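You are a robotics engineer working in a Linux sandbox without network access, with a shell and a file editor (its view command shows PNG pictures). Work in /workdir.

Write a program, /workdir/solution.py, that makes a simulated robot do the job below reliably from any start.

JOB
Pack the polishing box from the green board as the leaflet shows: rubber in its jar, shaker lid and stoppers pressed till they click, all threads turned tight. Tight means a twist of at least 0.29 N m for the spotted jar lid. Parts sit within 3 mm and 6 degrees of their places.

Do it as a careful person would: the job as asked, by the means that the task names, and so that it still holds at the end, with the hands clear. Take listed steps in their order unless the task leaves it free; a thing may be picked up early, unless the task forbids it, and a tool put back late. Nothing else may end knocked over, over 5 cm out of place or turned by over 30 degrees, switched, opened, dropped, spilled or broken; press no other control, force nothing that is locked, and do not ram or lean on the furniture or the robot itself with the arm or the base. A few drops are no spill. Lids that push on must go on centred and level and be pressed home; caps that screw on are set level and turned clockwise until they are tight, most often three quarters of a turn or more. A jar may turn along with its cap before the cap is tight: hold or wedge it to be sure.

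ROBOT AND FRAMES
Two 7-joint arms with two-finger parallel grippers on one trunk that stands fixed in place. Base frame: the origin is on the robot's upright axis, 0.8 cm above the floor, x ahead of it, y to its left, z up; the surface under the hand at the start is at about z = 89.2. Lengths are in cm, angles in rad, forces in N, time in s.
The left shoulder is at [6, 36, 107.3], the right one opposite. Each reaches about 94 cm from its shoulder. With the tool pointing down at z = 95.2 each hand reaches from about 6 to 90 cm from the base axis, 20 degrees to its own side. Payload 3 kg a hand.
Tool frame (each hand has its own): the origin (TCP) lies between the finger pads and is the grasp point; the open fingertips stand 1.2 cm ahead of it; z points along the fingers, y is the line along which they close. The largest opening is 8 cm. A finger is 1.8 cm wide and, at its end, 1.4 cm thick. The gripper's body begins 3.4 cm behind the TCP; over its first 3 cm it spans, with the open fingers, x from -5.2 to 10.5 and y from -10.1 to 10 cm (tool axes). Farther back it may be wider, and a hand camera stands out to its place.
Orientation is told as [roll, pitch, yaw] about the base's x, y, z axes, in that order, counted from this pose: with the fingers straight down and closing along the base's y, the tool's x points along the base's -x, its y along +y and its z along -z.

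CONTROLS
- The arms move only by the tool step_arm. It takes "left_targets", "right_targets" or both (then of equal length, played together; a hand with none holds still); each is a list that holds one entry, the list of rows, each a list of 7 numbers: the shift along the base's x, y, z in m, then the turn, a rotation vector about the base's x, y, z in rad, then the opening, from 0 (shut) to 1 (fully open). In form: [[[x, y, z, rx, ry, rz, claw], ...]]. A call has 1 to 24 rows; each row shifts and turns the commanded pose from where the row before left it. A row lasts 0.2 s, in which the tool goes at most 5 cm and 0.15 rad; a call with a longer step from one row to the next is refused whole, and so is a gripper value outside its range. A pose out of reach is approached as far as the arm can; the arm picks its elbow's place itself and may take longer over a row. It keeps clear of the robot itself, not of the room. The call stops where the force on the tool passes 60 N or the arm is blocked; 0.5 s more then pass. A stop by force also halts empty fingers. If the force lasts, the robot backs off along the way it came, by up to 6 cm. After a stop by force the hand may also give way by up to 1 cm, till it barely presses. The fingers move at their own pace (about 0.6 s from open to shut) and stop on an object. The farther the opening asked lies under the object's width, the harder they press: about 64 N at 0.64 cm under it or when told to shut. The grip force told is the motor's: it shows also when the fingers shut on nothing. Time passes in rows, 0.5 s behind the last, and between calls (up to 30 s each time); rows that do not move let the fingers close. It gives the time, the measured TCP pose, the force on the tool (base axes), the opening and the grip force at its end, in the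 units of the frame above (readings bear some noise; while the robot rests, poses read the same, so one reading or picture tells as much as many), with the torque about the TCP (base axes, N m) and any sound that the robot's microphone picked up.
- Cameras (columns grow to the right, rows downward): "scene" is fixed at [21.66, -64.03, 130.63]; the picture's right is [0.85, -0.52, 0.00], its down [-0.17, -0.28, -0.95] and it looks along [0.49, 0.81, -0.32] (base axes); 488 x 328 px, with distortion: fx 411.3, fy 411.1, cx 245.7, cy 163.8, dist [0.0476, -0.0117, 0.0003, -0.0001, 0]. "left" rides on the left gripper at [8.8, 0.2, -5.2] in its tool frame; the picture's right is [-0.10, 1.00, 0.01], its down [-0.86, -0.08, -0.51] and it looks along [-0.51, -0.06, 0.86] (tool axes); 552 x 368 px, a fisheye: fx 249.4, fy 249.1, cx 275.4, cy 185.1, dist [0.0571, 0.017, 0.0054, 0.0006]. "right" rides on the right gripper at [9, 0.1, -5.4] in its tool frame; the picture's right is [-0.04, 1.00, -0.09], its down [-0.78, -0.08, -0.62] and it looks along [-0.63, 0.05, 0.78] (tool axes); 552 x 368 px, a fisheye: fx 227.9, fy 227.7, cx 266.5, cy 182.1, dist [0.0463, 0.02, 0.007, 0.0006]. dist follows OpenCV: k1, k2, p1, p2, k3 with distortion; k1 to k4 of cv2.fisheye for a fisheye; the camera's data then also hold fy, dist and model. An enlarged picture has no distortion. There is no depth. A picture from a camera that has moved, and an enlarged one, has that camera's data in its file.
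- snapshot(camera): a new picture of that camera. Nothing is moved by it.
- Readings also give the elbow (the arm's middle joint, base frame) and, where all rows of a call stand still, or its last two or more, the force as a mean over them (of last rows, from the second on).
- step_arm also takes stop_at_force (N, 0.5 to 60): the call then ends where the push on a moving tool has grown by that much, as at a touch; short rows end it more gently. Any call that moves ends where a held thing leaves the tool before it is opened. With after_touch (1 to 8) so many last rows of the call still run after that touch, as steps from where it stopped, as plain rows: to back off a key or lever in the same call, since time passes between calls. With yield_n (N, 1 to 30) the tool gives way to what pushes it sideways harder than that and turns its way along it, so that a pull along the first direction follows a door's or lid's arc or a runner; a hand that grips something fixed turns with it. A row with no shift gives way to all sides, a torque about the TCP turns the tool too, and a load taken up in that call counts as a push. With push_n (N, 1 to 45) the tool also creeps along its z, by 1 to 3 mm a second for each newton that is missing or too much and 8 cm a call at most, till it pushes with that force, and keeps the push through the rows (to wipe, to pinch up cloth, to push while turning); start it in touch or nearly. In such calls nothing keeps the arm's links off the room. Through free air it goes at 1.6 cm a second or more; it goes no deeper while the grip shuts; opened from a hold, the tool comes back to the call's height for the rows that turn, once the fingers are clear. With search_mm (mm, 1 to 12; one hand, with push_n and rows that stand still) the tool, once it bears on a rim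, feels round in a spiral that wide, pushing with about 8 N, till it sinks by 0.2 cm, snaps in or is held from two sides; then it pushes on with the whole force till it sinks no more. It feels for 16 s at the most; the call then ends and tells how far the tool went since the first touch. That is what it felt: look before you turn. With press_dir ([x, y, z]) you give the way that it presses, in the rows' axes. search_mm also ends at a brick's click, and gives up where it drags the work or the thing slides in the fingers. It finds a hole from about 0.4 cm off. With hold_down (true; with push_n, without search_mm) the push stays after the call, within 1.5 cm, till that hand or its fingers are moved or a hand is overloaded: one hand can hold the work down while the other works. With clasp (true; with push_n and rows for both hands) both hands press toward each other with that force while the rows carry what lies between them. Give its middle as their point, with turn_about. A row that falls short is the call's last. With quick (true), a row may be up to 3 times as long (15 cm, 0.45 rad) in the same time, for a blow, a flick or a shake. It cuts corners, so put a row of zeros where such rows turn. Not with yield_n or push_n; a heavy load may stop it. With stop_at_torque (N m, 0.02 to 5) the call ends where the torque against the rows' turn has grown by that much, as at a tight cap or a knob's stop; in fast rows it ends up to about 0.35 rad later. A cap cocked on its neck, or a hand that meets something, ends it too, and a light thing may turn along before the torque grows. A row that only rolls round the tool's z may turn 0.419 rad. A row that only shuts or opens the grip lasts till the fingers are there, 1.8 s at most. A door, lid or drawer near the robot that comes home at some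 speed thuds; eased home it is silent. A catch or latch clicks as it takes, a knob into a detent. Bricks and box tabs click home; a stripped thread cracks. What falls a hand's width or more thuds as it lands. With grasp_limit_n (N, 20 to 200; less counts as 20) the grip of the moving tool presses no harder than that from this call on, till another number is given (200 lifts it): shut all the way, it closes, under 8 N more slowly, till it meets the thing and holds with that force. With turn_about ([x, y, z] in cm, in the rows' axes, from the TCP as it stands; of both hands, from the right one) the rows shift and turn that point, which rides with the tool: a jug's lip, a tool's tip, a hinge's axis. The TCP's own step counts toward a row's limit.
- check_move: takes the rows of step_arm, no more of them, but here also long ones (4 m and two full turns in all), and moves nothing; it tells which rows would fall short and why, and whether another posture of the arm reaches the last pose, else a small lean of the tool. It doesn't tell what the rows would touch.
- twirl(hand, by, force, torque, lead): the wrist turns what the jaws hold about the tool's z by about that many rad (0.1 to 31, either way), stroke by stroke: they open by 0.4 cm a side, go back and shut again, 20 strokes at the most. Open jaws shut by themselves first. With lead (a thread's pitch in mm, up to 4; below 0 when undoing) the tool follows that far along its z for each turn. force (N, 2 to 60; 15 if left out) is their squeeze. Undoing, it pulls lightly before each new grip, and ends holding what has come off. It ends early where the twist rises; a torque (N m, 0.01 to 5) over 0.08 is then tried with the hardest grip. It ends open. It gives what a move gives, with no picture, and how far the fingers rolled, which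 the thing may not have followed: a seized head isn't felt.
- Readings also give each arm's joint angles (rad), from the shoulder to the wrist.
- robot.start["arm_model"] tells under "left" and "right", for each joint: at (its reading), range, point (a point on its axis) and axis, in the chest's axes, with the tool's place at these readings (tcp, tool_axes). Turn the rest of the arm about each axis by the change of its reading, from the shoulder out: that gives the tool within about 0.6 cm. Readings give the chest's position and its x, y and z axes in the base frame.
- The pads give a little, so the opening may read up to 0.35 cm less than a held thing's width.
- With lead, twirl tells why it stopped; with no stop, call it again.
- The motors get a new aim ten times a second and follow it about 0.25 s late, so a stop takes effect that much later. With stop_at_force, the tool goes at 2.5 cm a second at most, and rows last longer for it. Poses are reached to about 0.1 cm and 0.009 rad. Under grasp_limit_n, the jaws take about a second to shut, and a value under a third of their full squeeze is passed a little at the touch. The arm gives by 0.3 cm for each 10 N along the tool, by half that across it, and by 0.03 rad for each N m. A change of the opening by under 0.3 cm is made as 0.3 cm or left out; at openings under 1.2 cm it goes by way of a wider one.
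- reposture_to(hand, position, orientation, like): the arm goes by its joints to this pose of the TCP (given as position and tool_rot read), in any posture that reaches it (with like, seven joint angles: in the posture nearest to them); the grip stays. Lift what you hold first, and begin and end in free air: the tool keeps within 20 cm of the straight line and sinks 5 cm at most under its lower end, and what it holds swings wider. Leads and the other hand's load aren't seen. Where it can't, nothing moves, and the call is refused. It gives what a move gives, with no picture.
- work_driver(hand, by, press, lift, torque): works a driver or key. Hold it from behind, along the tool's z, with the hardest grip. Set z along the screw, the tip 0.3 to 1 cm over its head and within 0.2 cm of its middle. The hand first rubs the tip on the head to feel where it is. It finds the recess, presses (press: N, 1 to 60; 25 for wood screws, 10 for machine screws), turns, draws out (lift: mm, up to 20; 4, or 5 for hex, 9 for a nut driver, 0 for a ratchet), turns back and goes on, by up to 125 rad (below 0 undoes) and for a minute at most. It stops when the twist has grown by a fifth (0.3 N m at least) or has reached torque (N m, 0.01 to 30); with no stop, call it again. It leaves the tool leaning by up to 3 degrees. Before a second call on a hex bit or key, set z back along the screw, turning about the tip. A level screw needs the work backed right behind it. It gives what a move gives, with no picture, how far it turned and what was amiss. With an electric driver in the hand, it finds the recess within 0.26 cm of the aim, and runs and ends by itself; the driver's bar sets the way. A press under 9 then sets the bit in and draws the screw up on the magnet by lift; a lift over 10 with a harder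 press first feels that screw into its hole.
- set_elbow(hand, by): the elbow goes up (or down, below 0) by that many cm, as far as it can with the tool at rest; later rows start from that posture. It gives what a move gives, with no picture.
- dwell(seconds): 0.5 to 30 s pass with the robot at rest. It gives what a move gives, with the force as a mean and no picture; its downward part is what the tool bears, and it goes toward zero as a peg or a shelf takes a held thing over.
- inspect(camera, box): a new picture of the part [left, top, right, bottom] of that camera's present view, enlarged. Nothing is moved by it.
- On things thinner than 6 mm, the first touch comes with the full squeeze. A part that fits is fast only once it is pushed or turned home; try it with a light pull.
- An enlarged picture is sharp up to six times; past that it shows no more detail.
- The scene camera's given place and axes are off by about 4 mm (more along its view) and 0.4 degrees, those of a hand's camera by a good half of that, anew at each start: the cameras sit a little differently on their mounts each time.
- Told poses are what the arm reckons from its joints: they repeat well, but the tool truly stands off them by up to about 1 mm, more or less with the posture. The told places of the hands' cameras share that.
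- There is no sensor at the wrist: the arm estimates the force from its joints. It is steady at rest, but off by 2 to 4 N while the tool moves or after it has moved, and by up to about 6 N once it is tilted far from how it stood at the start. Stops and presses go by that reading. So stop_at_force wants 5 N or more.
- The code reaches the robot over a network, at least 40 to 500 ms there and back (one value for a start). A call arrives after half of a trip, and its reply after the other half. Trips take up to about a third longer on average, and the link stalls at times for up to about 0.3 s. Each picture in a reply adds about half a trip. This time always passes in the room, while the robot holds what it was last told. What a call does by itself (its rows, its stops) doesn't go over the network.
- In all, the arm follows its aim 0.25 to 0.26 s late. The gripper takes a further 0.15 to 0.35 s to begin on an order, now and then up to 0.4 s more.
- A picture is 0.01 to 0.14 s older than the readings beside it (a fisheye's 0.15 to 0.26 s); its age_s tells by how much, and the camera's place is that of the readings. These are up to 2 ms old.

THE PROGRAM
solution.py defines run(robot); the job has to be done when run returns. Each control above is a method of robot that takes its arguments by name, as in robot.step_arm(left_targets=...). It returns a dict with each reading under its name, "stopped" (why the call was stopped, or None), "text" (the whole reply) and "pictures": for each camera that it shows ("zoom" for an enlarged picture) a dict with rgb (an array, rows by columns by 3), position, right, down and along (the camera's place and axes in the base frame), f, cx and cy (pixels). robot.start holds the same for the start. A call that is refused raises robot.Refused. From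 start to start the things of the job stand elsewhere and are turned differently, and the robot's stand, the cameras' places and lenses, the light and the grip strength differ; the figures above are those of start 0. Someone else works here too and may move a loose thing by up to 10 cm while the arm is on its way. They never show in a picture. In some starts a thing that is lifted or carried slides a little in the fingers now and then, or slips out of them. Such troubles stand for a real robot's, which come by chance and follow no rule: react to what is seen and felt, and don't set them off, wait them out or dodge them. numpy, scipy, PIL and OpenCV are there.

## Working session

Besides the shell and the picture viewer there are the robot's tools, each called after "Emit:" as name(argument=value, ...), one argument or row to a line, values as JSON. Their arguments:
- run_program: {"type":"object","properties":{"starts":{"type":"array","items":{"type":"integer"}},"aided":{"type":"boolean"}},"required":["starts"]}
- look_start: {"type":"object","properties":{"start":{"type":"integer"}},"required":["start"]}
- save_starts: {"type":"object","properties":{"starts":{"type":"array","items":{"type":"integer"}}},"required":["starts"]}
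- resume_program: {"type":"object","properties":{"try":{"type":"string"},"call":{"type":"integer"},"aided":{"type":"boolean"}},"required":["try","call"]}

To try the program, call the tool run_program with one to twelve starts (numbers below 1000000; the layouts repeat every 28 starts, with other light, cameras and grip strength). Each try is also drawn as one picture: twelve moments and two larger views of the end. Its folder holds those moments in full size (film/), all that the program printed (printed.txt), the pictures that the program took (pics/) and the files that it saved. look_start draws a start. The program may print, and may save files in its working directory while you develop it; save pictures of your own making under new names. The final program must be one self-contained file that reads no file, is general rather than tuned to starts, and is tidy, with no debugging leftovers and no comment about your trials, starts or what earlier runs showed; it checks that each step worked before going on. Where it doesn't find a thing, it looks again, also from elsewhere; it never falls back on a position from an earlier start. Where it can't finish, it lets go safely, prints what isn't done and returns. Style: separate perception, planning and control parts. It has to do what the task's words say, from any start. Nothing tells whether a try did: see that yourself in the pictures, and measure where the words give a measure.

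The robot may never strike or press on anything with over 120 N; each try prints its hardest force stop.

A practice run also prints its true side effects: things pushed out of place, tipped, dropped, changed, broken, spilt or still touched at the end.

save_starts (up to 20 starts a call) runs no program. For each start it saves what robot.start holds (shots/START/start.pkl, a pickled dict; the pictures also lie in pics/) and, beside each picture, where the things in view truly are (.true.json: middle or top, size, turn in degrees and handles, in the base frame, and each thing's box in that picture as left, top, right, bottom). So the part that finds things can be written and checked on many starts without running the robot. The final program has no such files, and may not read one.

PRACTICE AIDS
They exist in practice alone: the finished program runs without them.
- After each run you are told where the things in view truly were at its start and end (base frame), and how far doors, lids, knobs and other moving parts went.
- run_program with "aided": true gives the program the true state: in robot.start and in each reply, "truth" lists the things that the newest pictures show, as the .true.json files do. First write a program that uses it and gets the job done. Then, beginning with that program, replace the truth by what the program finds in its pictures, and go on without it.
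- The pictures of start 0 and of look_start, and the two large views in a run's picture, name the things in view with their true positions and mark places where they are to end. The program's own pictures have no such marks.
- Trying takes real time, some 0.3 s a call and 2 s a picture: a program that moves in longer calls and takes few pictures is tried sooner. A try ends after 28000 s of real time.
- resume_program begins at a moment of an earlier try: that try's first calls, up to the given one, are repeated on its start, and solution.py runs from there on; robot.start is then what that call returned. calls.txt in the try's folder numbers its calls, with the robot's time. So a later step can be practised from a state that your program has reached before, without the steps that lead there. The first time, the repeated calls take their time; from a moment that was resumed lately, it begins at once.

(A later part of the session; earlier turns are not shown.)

Emit:
run_program(
  starts=[152,153,154,155,156,157,158,159,160,161,162,163],
  aided=false,
)

```text
start 152: the program ran to its end; ended at 1153 s after 653 calls; force stops 0; side effects: none; picture: runs/042_start152/film.png
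truly, at the start (base frame, cm): stone polish bottle middle [31.9, -28.3, 92.2], turned -116.0 degrees; stone spirit bottle middle [55.1, -51.6, 91.9], turned 156.0 degrees; stone oil bottle middle [36.1, -22.0, 91.6], turned 64.0 degrees; small rubber jar middle [77.2, -1.4, 94.5], turned 168.0 degrees; small polishing rubber middle [71.1, 0.2, 93.9], turned -49.0 degrees; pumice shaker middle [73.8, 19.5, 91.6], turned 156.0 degrees; short polish brush middle [64.7, 11.3, 97.3], turned -36.0 degrees; shellac stick middle [53.4, -29.4, 91.8], turned -95.0 degrees; small cork block middle [50.2, -38.5, 93.3], turned -62.0 degrees; cork stopper middle [44.7, -17.5, 91.0], turned 75.0 degrees; cork stopper middle [48.1, -29.9, 92.2], turned 86.0 degrees; cork stopper middle [65.1, -33.0, 92.2], turned -70.0 degrees; spotted jar lid middle [82.2, 4.4, 91.8], turned -60.0 degrees; shaker lid middle [91.6, 6.8, 90.5], turned 84.0 degrees; fitted polishing box middle [63.2, -13.5, 93.6], turned -117.0 degrees; baize work board middle [63.3, -13.6, 91.8], turned -117.0 degrees
truly, at the end (base frame, cm): stone polish bottle middle [70.8, -8.4, 97.2], turned 74.0 degrees; stone spirit bottle middle [67.5, -14.9, 97.2], turned 88.0 degrees; stone oil bottle middle [64.5, -21.0, 97.2], turned -40.0 degrees; small rubber jar middle [63.1, -5.3, 96.7], turned -112.0 degrees; small polishing rubber middle [63.2, -5.4, 96.5], turned -115.0 degrees; pumice shaker middle [59.6, -11.3, 95.9], turned 75.0 degrees; short polish brush middle [63.0, -24.8, 98.5], turned -22.0 degrees; shellac stick middle [59.1, -22.7, 95.7], turned 154.0 degrees; small cork block middle [56.2, -17.9, 95.7], turned -117.0 degrees; cork stopper middle [64.5, -21.0, 102.2], turned -3.0 degrees; cork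 stopper middle [70.8, -8.4, 102.2], turned -160.0 degrees; cork stopper middle [67.5, -14.9, 102.2], turned 33.0 degrees; spotted jar lid middle [63.1, -5.3, 99.8], turned -128.0 degrees; shaker lid middle [59.6, -11.3, 97.9], turned 177.0 degrees
Looking again: the right arm stopped on its way.
The box is packed.

start 153: the program ran to its end; ended at 1287 s after 712 calls; force stops 0; side effects: none; picture: runs/042_start153/film.png
truly, at the start (base frame, cm): stone polish bottle middle [66.4, -28.5, 95.4], turned -16.0 degrees; stone spirit bottle middle [65.5, -44.1, 91.3], turned 169.0 degrees; stone oil bottle middle [64.1, -21.4, 95.4], turned -61.0 degrees; small rubber jar middle [79.6, 8.3, 93.9], turned 23.0 degrees; small polishing rubber middle [83.8, 24.1, 92.0], turned 96.0 degrees; pumice shaker middle [75.0, 22.0, 92.7], turned 16.0 degrees; short polish brush middle [69.8, 22.1, 96.8], turned -84.0 degrees; shellac stick middle [56.5, -19.3, 91.1], turned 128.0 degrees; small cork block middle [58.7, -28.8, 92.7], turned -37.0 degrees; cork stopper middle [43.0, -26.8, 90.4], turned -83.0 degrees; cork stopper middle [45.4, -17.7, 90.4], turned 116.0 degrees; cork stopper middle [49.9, -13.8, 91.6], turned -6.0 degrees; spotted jar lid middle [73.8, 29.6, 90.0], turned -66.0 degrees; shaker lid middle [93.7, 11.9, 89.8], turned -104.0 degrees; fitted polishing box middle [67.3, -4.7, 93.0], turned -115.0 degrees; leaflet middle [90.6, -15.4, 102.6], turned -115.0 degrees
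truly, at the end (base frame, cm): stone polish bottle middle [74.7, 0.4, 96.6], turned -106.0 degrees; stone spirit bottle middle [71.6, -6.2, 96.6], turned 130.0 degrees; stone oil bottle middle [68.8, -12.3, 96.6], turned -49.0 degrees; small rubber jar middle [67.1, 3.2, 96.1], turned -141.0 degrees; small polishing rubber middle [66.8, 3.0, 95.8], turned -179.0 degrees; pumice shaker middle [63.7, -2.9, 95.3], turned -49.0 degrees; short polish brush middle [67.4, -16.2, 97.9], turned -34.0 degrees; shellac stick middle [63.5, -14.3, 95.1], turned -24.0 degrees; small cork block middle [60.4, -9.6, 95.1], turned -115.0 degrees; cork stopper middle [71.6, -6.2, 101.6], turned -68.0 degrees; cork stopper middle [68.8, -12.3, 101.6], turned 32.0 degrees; cork stopper middle [74.7, 0.4, 101.6], turned -150.0 degrees; spotted jar lid middle [67.1, 3.2, 99.1], turned -129.0 degrees; shaker lid middle [63.7, -2.9, 97.3], turned -18.0 degrees
Looking again: the jar is not where it was.
The box is packed.

start 154: the program ran to its end; ended at 1165 s after 623 calls; force stops 0; side effects: none; picture: runs/042_start154/film.png
truly, at the start (base frame, cm): stone polish bottle middle [77.3, -11.8, 96.3], turned -41.0 degrees; stone spirit bottle middle [69.3, -26.2, 92.1], turned 166.0 degrees; stone oil bottle middle [59.5, 6.1, 96.3], turned -82.0 degrees; small rubber jar middle [86.4, 26.5, 94.8], turned -120.0 degrees; small polishing rubber middle [86.2, 36.8, 94.1], turned 38.0 degrees; pumice shaker middle [68.7, 30.7, 93.6], turned -61.0 degrees; short polish brush middle [72.6, 37.8, 97.7], turned -118.0 degrees; shellac stick middle [67.3, -3.5, 92.0], turned 52.0 degrees; small cork block middle [60.9, -17.0, 93.2], turned 72.0 degrees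; cork stopper middle [48.5, -9.4, 91.3], turned -139.0 degrees; cork stopper middle [58.1, -2.2, 92.5], turned 88.0 degrees; cork stopper middle [53.4, -18.5, 91.3], turned -139.0 degrees; spotted jar lid middle [75.4, 45.2, 90.9], turned -64.0 degrees; shaker lid middle [83.3, 45.5, 90.7], turned 90.0 degrees; fitted polishing box middle [73.9, 10.8, 93.9], turned -106.0 degrees; baize work board middle [74.1, 10.8, 92.1], turned -106.0 degrees
truly, at the end (base frame, cm): stone polish bottle middle [80.4, 17.1, 97.5], turned -98.0 degrees; stone spirit bottle middle [78.2, 10.1, 97.5], turned -25.0 degrees; stone oil bottle middle [76.4, 3.6, 97.5], turned 32.0 degrees; small rubber jar middle [72.3, 18.8, 97.0], turned 75.0 degrees; small polishing rubber middle [72.3, 18.8, 96.7], turned -155.0 degrees; pumice shaker middle [70.0, 12.3, 96.2], turned -88.0 degrees; short polish brush middle [75.7, -0.3, 98.8], turned -87.0 degrees; shellac stick middle [71.5, 0.8, 96.0], turned 74.0 degrees; small cork block middle [67.8, 5.2, 96.0], turned 74.0 degrees; cork stopper middle [78.2, 10.1, 102.5], turned -60.0 degrees; cork stopper middle [80.4, 17.1, 102.5], turned 141.0 degrees; cork stopper middle [76.4, 3.6, 102.5], turned 1.0 degrees; spotted jar lid middle [72.3, 18.8, 100.0], turned -59.0 degrees; shaker lid middle [70.0, 12.3, 98.2], turned 65.0 degrees
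Looking again: the shaker lid is not where it was.
The box is packed.

start 155: the program ran to its end; ended at 1393 s after 645 calls; force stops 0; side effects: none; picture: runs/042_start155/film.png
truly, at the start (base frame, cm): stone polish bottle middle [75.5, -6.0, 95.9], turned 136.0 degrees; stone spirit bottle middle [74.6, -13.3, 95.9], turned 16.0 degrees; stone oil bottle middle [70.1, -3.3, 95.9], turned -142.0 degrees; small rubber jar middle [90.2, 33.9, 94.4], turned 12.0 degrees; small polishing rubber middle [77.6, 42.5, 93.7], turned -58.0 degrees; pumice shaker middle [71.2, 32.7, 93.2], turned -123.0 degrees; short polish brush middle [72.7, 41.0, 97.3], turned -58.0 degrees; shellac stick middle [66.1, -4.8, 91.6], turned 134.0 degrees; small cork block middle [66.7, -18.2, 91.1], turned 13.0 degrees; cork stopper middle [57.0, -12.5, 90.9], turned 78.0 degrees; cork stopper middle [58.8, 6.4, 92.1], turned 67.0 degrees; cork stopper middle [54.5, -1.0, 90.9], turned -177.0 degrees; spotted jar lid middle [82.5, 35.1, 91.7], turned -86.0 degrees; shaker lid middle [98.6, 38.6, 90.3], turned -6.0 degrees; fitted polishing box middle [74.1, 14.1, 93.5], turned -106.0 degrees; baize work board middle [74.3, 14.0, 91.7], turned -106.0 degrees
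truly, at the end (base frame, cm): stone polish bottle middle [80.5, 20.3, 97.1], turned 170.0 degrees; stone spirit bottle middle [78.6, 13.3, 97.1], turned -70.0 degrees; stone oil bottle middle [76.8, 6.9, 97.1], turned -88.0 degrees; small rubber jar middle [72.4, 22.0, 96.6], turned 170.0 degrees; small polishing rubber middle [72.5, 22.1, 96.3], turned -93.0 degrees; pumice shaker middle [70.3, 15.5, 95.8], turned -126.0 degrees; short polish brush middle [76.0, 2.9, 98.4], turned -132.0 degrees; shellac stick middle [71.8, 4.1, 95.6], turned -16.0 degrees; small cork block middle [68.0, 8.4, 95.6], turned -106.0 degrees; cork stopper middle [76.8, 6.9, 102.1], turned 22.0 degrees; cork stopper middle [80.5, 20.3, 102.1], turned 111.0 degrees; cork stopper middle [78.6, 13.3, 102.1], turned 59.0 degrees; spotted jar lid middle [72.4, 22.0, 99.6], turned -127.0 degrees; shaker lid middle [70.3, 15.5, 97.8], turned 45.0 degrees
Looking again: the left arm stopped on its way.
Looking again: the left arm stopped on its way.
Looking again: the left arm stopped on its way.
The box is packed.

start 156: the program ran to its end; ended at 1256 s after 640 calls; force stops 0; side effects: none; picture: runs/042_start156/film.png
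truly, at the start (base frame, cm): stone polish bottle middle [58.2, -37.0, 97.0], turned -39.0 degrees; stone spirit bottle middle [52.5, -45.5, 97.0], turned -152.0 degrees; stone oil bottle middle [49.9, -41.4, 97.0], turned 37.0 degrees; small rubber jar middle [76.6, -9.1, 95.5], turned 63.0 degrees; small polishing rubber middle [71.1, 13.1, 93.6], turned 19.0 degrees; pumice shaker middle [68.2, 2.4, 94.3], turned -122.0 degrees; short polish brush middle [66.7, 7.2, 98.4], turned 30.0 degrees; shellac stick middle [50.2, -32.9, 92.7], turned 95.0 degrees; small cork block middle [40.5, -39.4, 94.3], turned 147.0 degrees; cork stopper middle [38.8, -30.0, 92.0], turned 91.0 degrees; cork stopper middle [44.5, -32.0, 93.6], turned 82.0 degrees; cork stopper middle [41.6, -21.5, 92.0], turned -68.0 degrees; spotted jar lid middle [90.5, -1.2, 91.6], turned 101.0 degrees; shaker lid middle [76.1, 3.4, 92.6], turned -128.0 degrees; fitted polishing box middle [61.8, -19.4, 94.6], turned -119.0 degrees; baize work board middle [61.9, -19.5, 92.8], turned -119.0 degrees
truly, at the end (base frame, cm): stone polish bottle middle [69.4, -14.8, 98.2], turned -19.0 degrees; stone spirit bottle middle [65.7, -21.1, 98.2], turned -122.0 degrees; stone oil bottle middle [62.5, -26.9, 98.2], turned 62.0 degrees; small rubber jar middle [62.0, -11.3, 97.7], turned -88.0 degrees; small polishing rubber middle [62.0, -11.6, 97.4], turned 169.0 degrees; pumice shaker middle [58.2, -17.0, 96.9], turned -151.0 degrees; short polish brush middle [60.8, -30.6, 99.5], turned 30.0 degrees; shellac stick middle [57.0, -28.4, 96.7], turned -29.0 degrees; small cork block middle [54.4, -23.5, 96.7], turned -120.0 degrees; cork stopper middle [65.7, -21.1, 103.2], turned 142.0 degrees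; cork stopper middle [69.4, -14.8, 103.2], turned 92.0 degrees; cork stopper middle [62.5, -26.9, 103.2], turned 158.0 degrees; spotted jar lid middle [62.0, -11.3, 100.7], turned 40.0 degrees; shaker lid middle [58.2, -17.0, 98.9], turned -117.0 degrees
Looking again: the stopper did not go into its place.
The box is packed.

start 157: the program ran to its end; ended at 935 s after 502 calls; force stops 0; side effects: none; picture: runs/042_start157/film.png
truly, at the start (base frame, cm): stone polish bottle middle [62.1, -28.3, 95.6], turned -65.0 degrees; stone spirit bottle middle [60.3, -36.6, 95.6], turned 148.0 degrees; stone oil bottle middle [46.1, -10.8, 95.6], turned -74.0 degrees; small rubber jar middle [74.8, 7.7, 94.1], turned 88.0 degrees; small polishing rubber middle [68.2, 16.9, 93.4], turned 40.0 degrees; pumice shaker middle [63.2, 17.7, 92.9], turned -146.0 degrees; short polish brush middle [59.8, 20.0, 97.0], turned 57.0 degrees; shellac stick middle [52.3, -25.2, 91.3], turned 118.0 degrees; small cork block middle [54.2, -39.4, 90.8], turned -176.0 degrees; cork stopper middle [44.7, -16.4, 91.8], turned 20.0 degrees; cork stopper middle [52.4, -31.1, 91.8], turned 47.0 degrees; cork stopper middle [38.0, -31.5, 90.6], turned 166.0 degrees; spotted jar lid middle [78.1, 20.4, 90.8], turned 102.0 degrees; shaker lid middle [69.6, 28.0, 90.0], turned 56.0 degrees; fitted polishing box middle [60.5, -6.9, 93.2], turned -108.0 degrees; baize work board middle [60.7, -7.0, 91.4], turned -108.0 degrees
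truly, at the end (base frame, cm): stone polish bottle middle [67.1, -0.8, 96.8], turned -12.0 degrees; stone spirit bottle middle [64.9, -7.9, 96.8], turned 170.0 degrees; stone oil bottle middle [62.8, -14.2, 96.8], turned -81.0 degrees; small rubber jar middle [59.0, 1.1, 96.3], turned 44.0 degrees; small polishing rubber middle [59.2, 1.1, 96.0], turned -81.0 degrees; pumice shaker middle [56.6, -5.4, 95.5], turned 46.0 degrees; short polish brush middle [62.0, -18.1, 98.1], turned 118.0 degrees; shellac stick middle [57.7, -16.7, 95.3], turned 72.0 degrees; small cork block middle [54.1, -12.4, 95.3], turned -108.0 degrees; cork stopper middle [67.1, -0.8, 101.8], turned -38.0 degrees; cork stopper middle [62.8, -14.2, 101.8], turned 119.0 degrees; cork stopper middle [64.9, -7.9, 101.8], turned -116.0 degrees; spotted jar lid middle [59.0, 1.1, 99.3], turned -119.0 degrees; shaker lid middle [56.6, -5.4, 97.5], turned -62.0 degrees
The box is packed.

start 158: the program ran to its end; ended at 1148 s after 598 calls; force stops 0; side effects: none; picture: runs/042_start158/film.png
truly, at the start (base frame, cm): stone polish bottle middle [65.0, -17.3, 95.6], turned -15.0 degrees; stone spirit bottle middle [65.9, -29.5, 95.6], turned -140.0 degrees; stone oil bottle middle [58.4, -17.3, 95.6], turned -151.0 degrees; small rubber jar middle [71.3, 17.6, 94.1], turned 107.0 degrees; small polishing rubber middle [67.5, 25.6, 93.4], turned 143.0 degrees; pumice shaker middle [58.2, 19.4, 92.9], turned 113.0 degrees; short polish brush middle [59.3, 28.3, 97.0], turned -102.0 degrees; shellac stick middle [51.9, -15.2, 91.3], turned 139.0 degrees; small cork block middle [51.6, -24.0, 92.9], turned 177.0 degrees; cork stopper middle [43.9, -6.5, 90.5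], turned -137.0 degrees; cork stopper middle [42.4, -30.1, 90.6], turned -20.0 degrees; cork stopper middle [41.5, -18.5, 90.4], turned 174.0 degrees; spotted jar lid middle [85.0, 26.1, 90.2], turned -34.0 degrees; shaker lid middle [73.8, 25.0, 91.2], turned -131.0 degrees; checked polishing rubber middle [78.2, 37.4, 91.7]; polish dish middle [72.6, 48.8, 91.1], turned -77.0 degrees
truly, at the end (base frame, cm): stone polish bottle middle [67.5, 7.9, 96.8], turned 119.0 degrees; stone spirit bottle middle [65.7, 0.7, 96.8], turned -92.0 degrees; stone oil bottle middle [63.8, -5.8, 96.8], turned -152.0 degrees; small rubber jar middle [59.3, 9.4, 96.3], turned 53.0 degrees; small polishing rubber middle [59.1, 9.5, 96.0], turned 79.0 degrees; pumice shaker middle [57.2, 2.8, 95.5], turned 138.0 degrees; short polish brush middle [63.1, -9.7, 98.1], turned 139.0 degrees; shellac stick middle [58.8, -8.5, 95.3], turned 165.0 degrees; small cork block middle [55.1, -4.3, 95.3], turned -105.0 degrees; cork stopper middle [65.7, 0.7, 101.8], turned -63.0 degrees; cork stopper middle [63.8, -5.8, 101.8], turned -138.0 degrees; cork stopper middle [67.5, 7.9, 101.8], turned -46.0 degrees; spotted jar lid middle [59.3, 9.4, 99.3], turned -68.0 degrees; shaker lid middle [57.2, 2.8, 97.5], turned -137.0 degrees
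The box is packed.

start 159: the program ran to its end; ended at 1121 s after 602 calls; force stops 0; side effects: none; picture: runs/042_start159/film.png
truly, at the start (base frame, cm): stone polish bottle middle [67.7, -23.9, 96.8], turned 120.0 degrees; stone spirit bottle middle [63.4, -38.8, 92.7], turned 162.0 degrees; stone oil bottle middle [63.9, -16.2, 96.8], turned -139.0 degrees; small rubber jar middle [81.1, 15.1, 95.3], turned -23.0 degrees; small polishing rubber middle [67.3, 18.4, 94.6], turned 33.0 degrees; pumice shaker middle [90.1, 25.0, 92.9], turned -112.0 degrees; short polish brush middle [66.1, 28.5, 98.2], turned 108.0 degrees; shellac stick middle [56.5, -12.0, 92.6], turned 136.0 degrees; small cork block middle [52.8, -22.1, 94.1], turned -175.0 degrees; cork stopper middle [45.1, -13.9, 91.8], turned 31.0 degrees; cork stopper middle [46.7, -7.5, 91.8], turned -110.0 degrees; cork stopper middle [43.7, -20.3, 91.8], turned -21.0 degrees; spotted jar lid middle [78.1, 25.4, 92.6], turned -55.0 degrees; shaker lid middle [71.5, 36.7, 91.3], turned -85.0 degrees; fitted polishing box middle [66.1, 1.5, 94.4], turned -109.0 degrees; baize work board middle [66.3, 1.5, 92.6], turned -109.0 degrees
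truly, at the end (base frame, cm): stone polish bottle middle [74.0, -24.9, 93.0], turned -16.0 degrees; stone spirit bottle middle [63.4, -38.8, 92.7], turned 162.0 degrees; stone oil bottle middle [68.2, -5.7, 98.0], turned -120.0 degrees; small rubber jar middle [64.9, 9.6, 97.5], turned 168.0 degrees; small polishing rubber middle [65.0, 9.5, 97.2], turned -97.0 degrees; pumice shaker middle [62.2, 3.2, 96.7], turned -61.0 degrees; short polish brush middle [66.1, 28.5, 98.2], turned 108.0 degrees; shellac stick middle [63.1, -8.2, 96.5], turned -19.0 degrees; small cork block middle [59.6, -3.8, 96.5], turned -109.0 degrees; cork stopper middle [45.1, -13.9, 91.8], turned 31.0 degrees; cork stopper middle [46.7, -7.5, 91.8], turned -110.0 degrees; cork stopper middle [43.7, -20.3, 91.8], turned -21.0 degrees; spotted jar lid middle [64.9, 9.6, 100.6], turned -14.0 degrees; shaker lid middle [62.2, 3.2, 98.7], turned -105.0 degrees
Looking again: the right arm stopped on its way.
Looking again: the right arm stopped on its way.
Stopped: the polish bottle was not found.
Not done: polish bottle, spirit bottle, stopper of the polish bottle, stopper of the spirit bottle, stopper of the oil bottle, brush

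start 160: the program ran to its end; ended at 1236 s after 718 calls; force stops 0; side effects: none; picture: runs/042_start160/film.png
truly, at the start (base frame, cm): stone polish bottle middle [61.5, -2.0, 95.8], turned 165.0 degrees; stone spirit bottle middle [64.0, -9.9, 95.8], turned 53.0 degrees; stone oil bottle middle [45.3, -8.8, 95.8], turned 118.0 degrees; small rubber jar middle [69.5, 36.3, 94.3], turned -147.0 degrees; small polishing rubber middle [68.5, 42.8, 93.7], turned -125.0 degrees; pumice shaker middle [60.8, 53.4, 91.9], turned 83.0 degrees; short polish brush middle [55.3, 44.2, 97.2], turned 50.0 degrees; shellac stick middle [55.3, 1.1, 91.6], turned 76.0 degrees; small cork block middle [50.9, -8.8, 93.1], turned 33.0 degrees; cork stopper middle [50.3, 3.6, 92.4], turned 134.0 degrees; cork stopper middle [41.7, 1.3, 90.8], turned -179.0 degrees; cork stopper middle [70.7, -7.0, 92.0], turned 90.0 degrees; spotted jar lid middle [62.2, 45.4, 91.6], turned 7.0 degrees; shaker lid middle [81.3, 52.5, 90.3], turned -96.0 degrees; fitted polishing box middle [60.9, 17.9, 93.4], turned -97.0 degrees; baize work board middle [61.1, 17.8, 91.6], turned -97.0 degrees
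truly, at the end (base frame, cm): stone polish bottle middle [66.3, 25.0, 97.0], turned -173.0 degrees; stone spirit bottle middle [65.4, 17.8, 97.0], turned 66.0 degrees; stone oil bottle middle [64.7, 11.1, 97.0], turned 155.0 degrees; small rubber jar middle [58.1, 25.4, 96.5], turned 115.0 degrees; small polishing rubber middle [58.1, 25.3, 96.3], turned 120.0 degrees; pumice shaker middle [56.8, 18.7, 95.7], turned 31.0 degrees; short polish brush middle [64.7, 7.0, 98.3], turned -20.0 degrees; shellac stick middle [60.2, 7.7, 95.5], turned 173.0 degrees; small cork block middle [55.8, 11.4, 95.5], turned 83.0 degrees; cork stopper middle [66.3, 25.0, 102.0], turned -152.0 degrees; cork stopper middle [64.7, 11.1, 102.0], turned -138.0 degrees; cork stopper middle [65.4, 17.8, 102.0], turned 53.0 degrees; spotted jar lid middle [58.1, 25.4, 99.6], turned 26.0 degrees; shaker lid middle [56.8, 18.7, 97.8], turned -91.0 degrees
Looking again: the right arm stopped on its way.
The box is packed.

start 161: the program ran to its end; ended at 901 s after 511 calls; force stops 0; side effects: none; picture: runs/042_start161/film.png
truly, at the start (base frame, cm): stone polish bottle middle [63.1, -29.5, 95.6], turned -124.0 degrees; stone spirit bottle middle [55.8, -35.8, 95.6], turned -170.0 degrees; stone oil bottle middle [55.5, -29.5, 95.6], turned -83.0 degrees; small rubber jar middle [78.8, 2.1, 94.1], turned 96.0 degrees; small polishing rubber middle [65.8, 8.7, 93.5], turned 39.0 degrees; pumice shaker middle [76.0, 21.3, 91.7], turned 76.0 degrees; short polish brush middle [67.3, 15.7, 97.0], turned 143.0 degrees; shellac stick middle [50.8, -23.7, 91.4], turned 125.0 degrees; small cork block middle [49.5, -35.5, 92.9], turned 52.0 degrees; cork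 stopper middle [44.5, -17.9, 91.8], turned -177.0 degrees; cork stopper middle [40.3, -34.2, 90.6], turned -30.0 degrees; cork stopper middle [35.5, -27.0, 90.6], turned -118.0 degrees; spotted jar lid middle [74.0, 11.7, 91.4], turned -85.0 degrees; shaker lid middle [87.4, 5.2, 91.0], turned 69.0 degrees; fitted polishing box middle [62.0, -10.8, 93.2], turned -120.0 degrees; leaflet middle [84.2, -23.8, 102.8], turned -120.0 degrees
truly, at the end (base frame, cm): stone polish bottle middle [69.7, -6.3, 96.8], turned -64.0 degrees; stone spirit bottle middle [66.1, -12.6, 96.8], turned -151.0 degrees; stone oil bottle middle [62.6, -18.3, 96.8], turned -64.0 degrees; small rubber jar middle [62.5, -2.7, 96.3], turned -56.0 degrees; small polishing rubber middle [62.6, -2.6, 96.1], turned 24.0 degrees; pumice shaker middle [58.5, -8.4, 95.5], turned -14.0 degrees; short polish brush middle [60.8, -22.0, 98.1], turned -158.0 degrees; shellac stick middle [57.2, -19.9, 95.3], turned -30.0 degrees; small cork block middle [54.6, -14.7, 95.3], turned 60.0 degrees; cork stopper middle [66.1, -12.6, 101.8], turned 92.0 degrees; cork stopper middle [62.6, -18.3, 101.8], turned -151.0 degrees; cork stopper middle [69.7, -6.3, 101.8], turned 101.0 degrees; spotted jar lid middle [62.5, -2.7, 99.4], turned 3.0 degrees; shaker lid middle [58.5, -8.4, 97.6], turned 153.0 degrees
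The box is packed.

start 162: the program ran to its end; ended at 957 s after 479 calls; force stops 0; side effects: none; picture: runs/042_start162/film.png
truly, at the start (base frame, cm): stone polish bottle middle [73.6, -15.8, 96.3], turned -1.0 degrees; stone spirit bottle middle [68.6, -27.0, 96.3], turned 120.0 degrees; stone oil bottle middle [42.7, -8.8, 91.9], turned -107.0 degrees; small rubber jar middle [78.9, 18.5, 94.8], turned 118.0 degrees; small polishing rubber middle [72.6, 27.6, 94.1], turned -26.0 degrees; pumice shaker middle [66.5, 22.2, 93.6], turned -151.0 degrees; short polish brush middle [67.3, 29.5, 97.7], turned -111.0 degrees; shellac stick middle [58.4, -15.5, 92.0], turned 140.0 degrees; small cork block middle [59.2, -24.6, 93.6], turned -95.0 degrees; cork stopper middle [45.7, -22.0, 91.3], turned 57.0 degrees; cork stopper middle [50.2, -27.0, 91.2], turned -178.0 degrees; cork stopper middle [53.3, -3.9, 92.5], turned -32.0 degrees; spotted jar lid middle [91.5, 30.2, 90.9], turned -89.0 degrees; shaker lid middle [78.4, 39.9, 90.7], turned -66.0 degrees; fitted polishing box middle [68.1, 2.6, 93.9], turned -107.0 degrees; baize work board middle [68.3, 2.5, 92.1], turned -107.0 degrees
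truly, at the end (base frame, cm): stone polish bottle middle [74.7, 8.8, 97.5], turned -89.0 degrees; stone spirit bottle middle [72.5, 1.8, 97.5], turned 33.0 degrees; stone oil bottle middle [70.4, -4.7, 97.5], turned -130.0 degrees; small rubber jar middle [66.6, 10.5, 97.0], turned 81.0 degrees; small polishing rubber middle [66.7, 10.2, 96.7], turned -128.0 degrees; pumice shaker middle [64.2, 4.2, 96.2], turned 162.0 degrees; short polish brush middle [69.7, -8.6, 98.8], turned -70.0 degrees; shellac stick middle [65.5, -7.4, 96.0], turned 163.0 degrees; small cork block middle [61.8, -3.0, 96.0], turned -108.0 degrees; cork stopper middle [72.5, 1.8, 102.5], turned 130.0 degrees; cork stopper middle [70.4, -4.7, 102.5], turned -59.0 degrees; cork stopper middle [74.7, 8.8, 102.5], turned -79.0 degrees; spotted jar lid middle [66.6, 10.5, 100.0], turned -7.0 degrees; shaker lid middle [64.2, 4.2, 98.2], turned 146.0 degrees
The box is packed.

start 163: the program ran to its end; ended at 1912 s after 840 calls; force stops 0; side effects: none; picture: runs/042_start163/film.png
truly, at the start (base frame, cm): stone polish bottle middle [67.1, -20.2, 96.9], turned -47.0 degrees; stone spirit bottle middle [68.5, -25.0, 96.9], turned -85.0 degrees; stone oil bottle middle [59.0, -13.9, 96.9], turned 52.0 degrees; small rubber jar middle [73.2, 17.6, 95.4], turned 143.0 degrees; small polishing rubber middle [84.7, 26.2, 93.5], turned -98.0 degrees; pumice shaker middle [67.0, 21.9, 94.2], turned -119.0 degrees; short polish brush middle [59.6, 28.0, 98.3], turned -5.0 degrees; shellac stick middle [54.1, -13.6, 92.6], turned 146.0 degrees; small cork block middle [47.7, -29.6, 92.1], turned 131.0 degrees; cork stopper middle [46.5, -8.1, 93.1], turned 79.0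 degrees; cork stopper middle [42.7, -23.7, 93.1], turned 9.0 degrees; cork stopper middle [63.8, -30.5, 91.9], turned 99.0 degrees; spotted jar lid middle [77.5, 28.8, 92.2], turned -170.0 degrees; shaker lid middle [65.2, 38.5, 91.3], turned -42.0 degrees; fitted polishing box middle [61.9, 1.2, 94.5], turned -104.0 degrees; baize work board middle [62.1, 1.1, 92.7], turned -104.0 degrees
truly, at the end (base frame, cm): stone polish bottle middle [68.1, 7.6, 98.1], turned -52.0 degrees; stone spirit bottle middle [66.3, 0.5, 98.1], turned -59.0 degrees; stone oil bottle middle [64.7, -6.0, 98.1], turned 59.0 degrees; small rubber jar middle [60.0, 9.0, 97.6], turned 92.0 degrees; small polishing rubber middle [59.9, 9.1, 97.3], turned 84.0 degrees; pumice shaker middle [57.9, 2.5, 96.8], turned 156.0 degrees; short polish brush middle [64.1, -9.9, 99.4], turned -115.0 degrees; shellac stick middle [59.8, -8.9, 96.6], turned 165.0 degrees; small cork block middle [55.9, -4.7, 96.6], turned -104.0 degrees; cork stopper middle [68.1, 7.6, 103.1], turned -44.0 degrees; cork stopper middle [66.3, 0.5, 103.1], turned 35.0 degrees; cork stopper middle [64.7, -6.0, 103.1], turned 155.0 degrees; spotted jar lid middle [60.0, 9.0, 100.6], turned -35.0 degrees; shaker lid middle [57.9, 2.5, 98.8], turned -156.0 degrees
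Looking again: the cork block is not where it was.
The box is packed.
```

View /workdir/runs/042_start159/film.png

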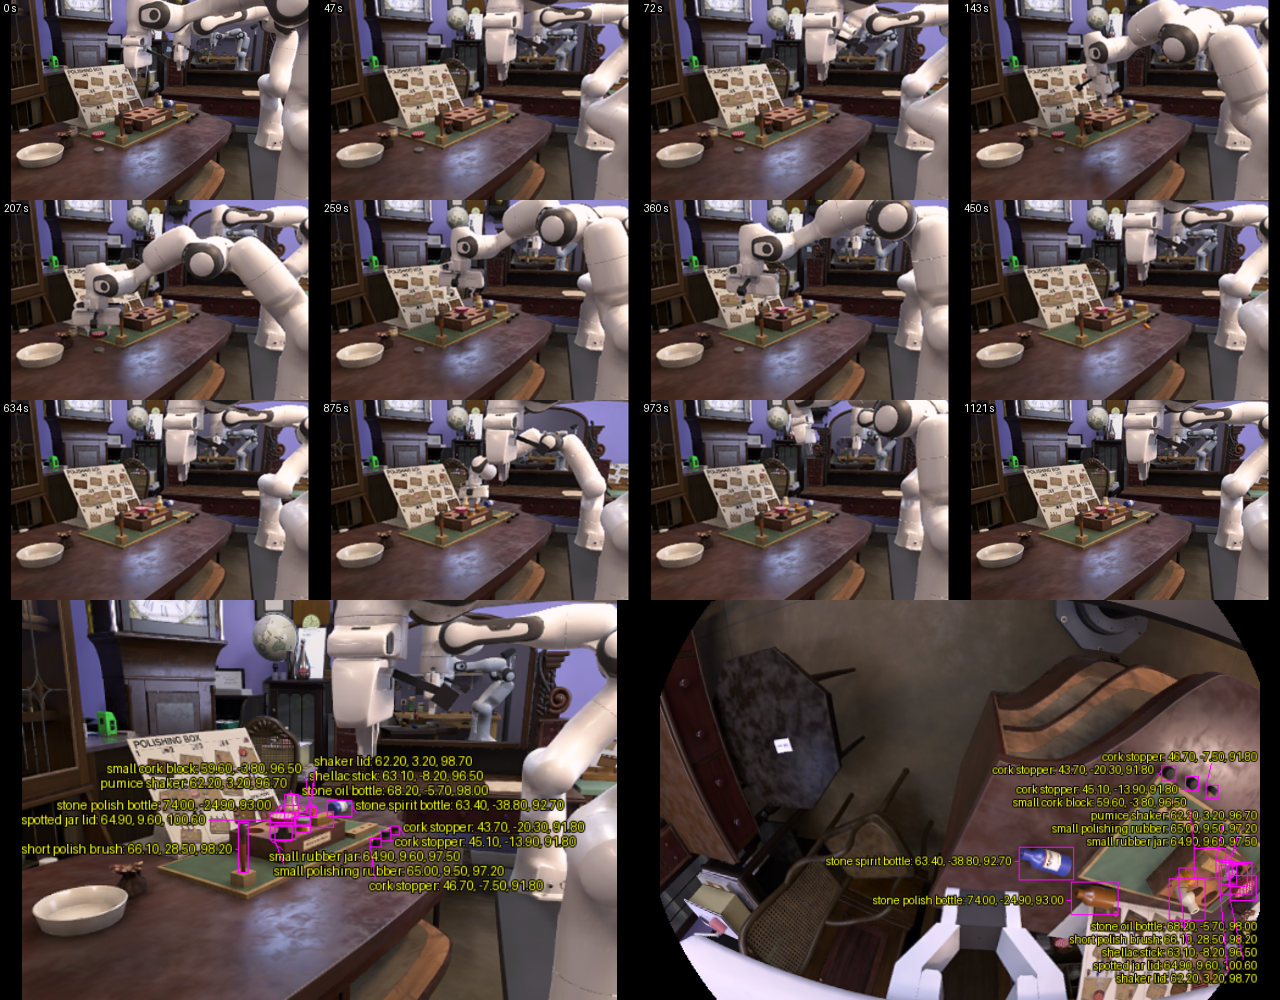

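```bash
cd /workdir && ls runs/042_start159 runs/042_start159/pics | head -30; ls runs/042_start159/pics | wc -l; cut -c1-220 runs/042_start159/calls.txt | sed -n 330,480p
```

```text
runs/042_start159:
calls.txt
film
film.png
pics
printed.txt
solution.py

runs/042_start159/pics:
000_left.json
000_left.png
000_right.json
000_right.png
000_scene.json
000_scene.png
005_zoom.json
005_zoom.png
011_zoom.json
011_zoom.png
015_zoom.json
015_zoom.png
018_zoom.json
018_zoom.png
022_zoom.json
022_zoom.png
025_zoom.json
025_zoom.png
029_zoom.json
029_zoom.png
032_zoom.json
294
330 585.7 s step_arm
331 588.0 s step_arm
332 588.2 s check_move
333 591.4 s step_arm
334 591.4 s inspect
335 592.0 s inspect
336 592.8 s check_move
337 595.3 s step_arm
338 595.4 s inspect
339 595.6 s check_move
340 597.4 s step_arm
341 597.4 s inspect
342 597.7 s check_move
343 602.4 s step_arm
344 602.5 s inspect
345 608.7 s check_move
346 614.1 s step_arm
347 615.8 s step_arm
348 615.9 s inspect
349 616.1 s check_move
350 618.7 s step_arm
351 618.8 s inspect
352 619.0 s check_move
353 622.0 s step_arm
354 622.0 s inspect
355 633.5 s step_arm
356 634.2 s step_arm
357 635.5 s set_elbow
358 635.8 s check_move
359 641.1 s step_arm
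360 641.2 s inspect
361 641.4 s check_move
362 644.4 s step_arm
363 644.4 s inspect
364 644.7 s check_move
365 647.6 s step_arm
366 647.8 s inspect
367 658.9 s step_arm
368 659.1 s check_move
369 663.4 s step_arm
370 663.5 s inspect
371 663.8 s check_move
372 666.3 s step_arm
373 666.4 s inspect
374 666.6 s check_move
375 670.2 s step_arm
376 670.2 s inspect
377 682.1 s step_arm
378 682.3 s check_move
379 687.7 s step_arm
380 687.7 s inspect
381 688.0 s check_move
382 690.3 s step_arm
383 690.4 s inspect
384 690.6 s check_move
385 694.0 s step_arm
386 694.0 s inspect
387 704.7 s step_arm
388 705.0 s check_move
389 708.7 s step_arm
390 708.8 s inspect
391 709.0 s check_move
392 712.0 s step_arm
393 712.0 s inspect
394 712.3 s check_move
395 715.8 s step_arm
396 717.3 s set_elbow
397 717.3 s inspect
398 723.2 s check_move
399 727.9 s step_arm
400 728.0 s inspect
401 728.2 s check_move
402 730.0 s step_arm
403 730.0 s inspect
404 730.3 s check_move
405 735.0 s step_arm
406 735.1 s inspect
407 744.5 s step_arm
408 745.6 s set_elbow
409 745.9 s check_move
410 749.6 s step_arm
411 749.7 s inspect
412 749.9 s check_move
413 753.1 s step_arm
414 753.1 s inspect
415 753.4 s check_move
416 756.4 s step_arm
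417 756.4 s inspect
418 763.9 s step_arm
419 764.1 s check_move
420 768.7 s step_arm
421 768.8 s inspect
422 769.0 s check_move
423 771.5 s step_arm
424 771.6 s inspect
425 771.8 s check_move
426 774.6 s step_arm
427 774.6 s inspect
428 782.8 s step_arm
429 783.0 s check_move
430 788.4 s step_arm
431 789.3 s step_arm
432 789.4 s inspect
433 789.6 s check_move
434 792.4 s step_arm
435 792.4 s inspect
436 792.7 s check_move
437 795.0 s step_arm
438 795.1 s inspect
439 801.1 s check_move
440 805.1 s step_arm
441 805.1 s inspect
442 805.4 s check_move
443 807.9 s step_arm
444 808.0 s inspect
445 808.2 s check_move
446 811.2 s step_arm
447 811.3 s inspect
448 824.5 s step_arm
449 825.6 s step_arm
450 825.8 s check_move
451 830.9 s step_arm
452 830.9 s inspect
453 832.4 s step_arm
454 832.5 s inspect
455 834.9 s step_arm
456 838.2 s step_arm
457 839.8 s step_arm
458 842.4 s step_arm
459 844.8 s step_arm
460 844.8 s inspect
461 846.9 s step_arm
462 846.9 s inspect
463 848.4 s step_arm
464 853.7 s step_arm
465 855.1 s step_arm
466 856.2 s step_arm
467 857.2 s step_arm
468 857.3 s inspect
469 858.0 s check_move
470 862.1 s step_arm
471 862.1 s inspect
472 864.4 s step_arm
473 864.5 s inspect
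474 870.6 s step_arm
475 875.0 s step_arm
476 876.5 s step_arm
477 877.8 s step_arm
478 878.0 s check_move
479 883.4 s step_arm
480 884.3 s step_arm
```

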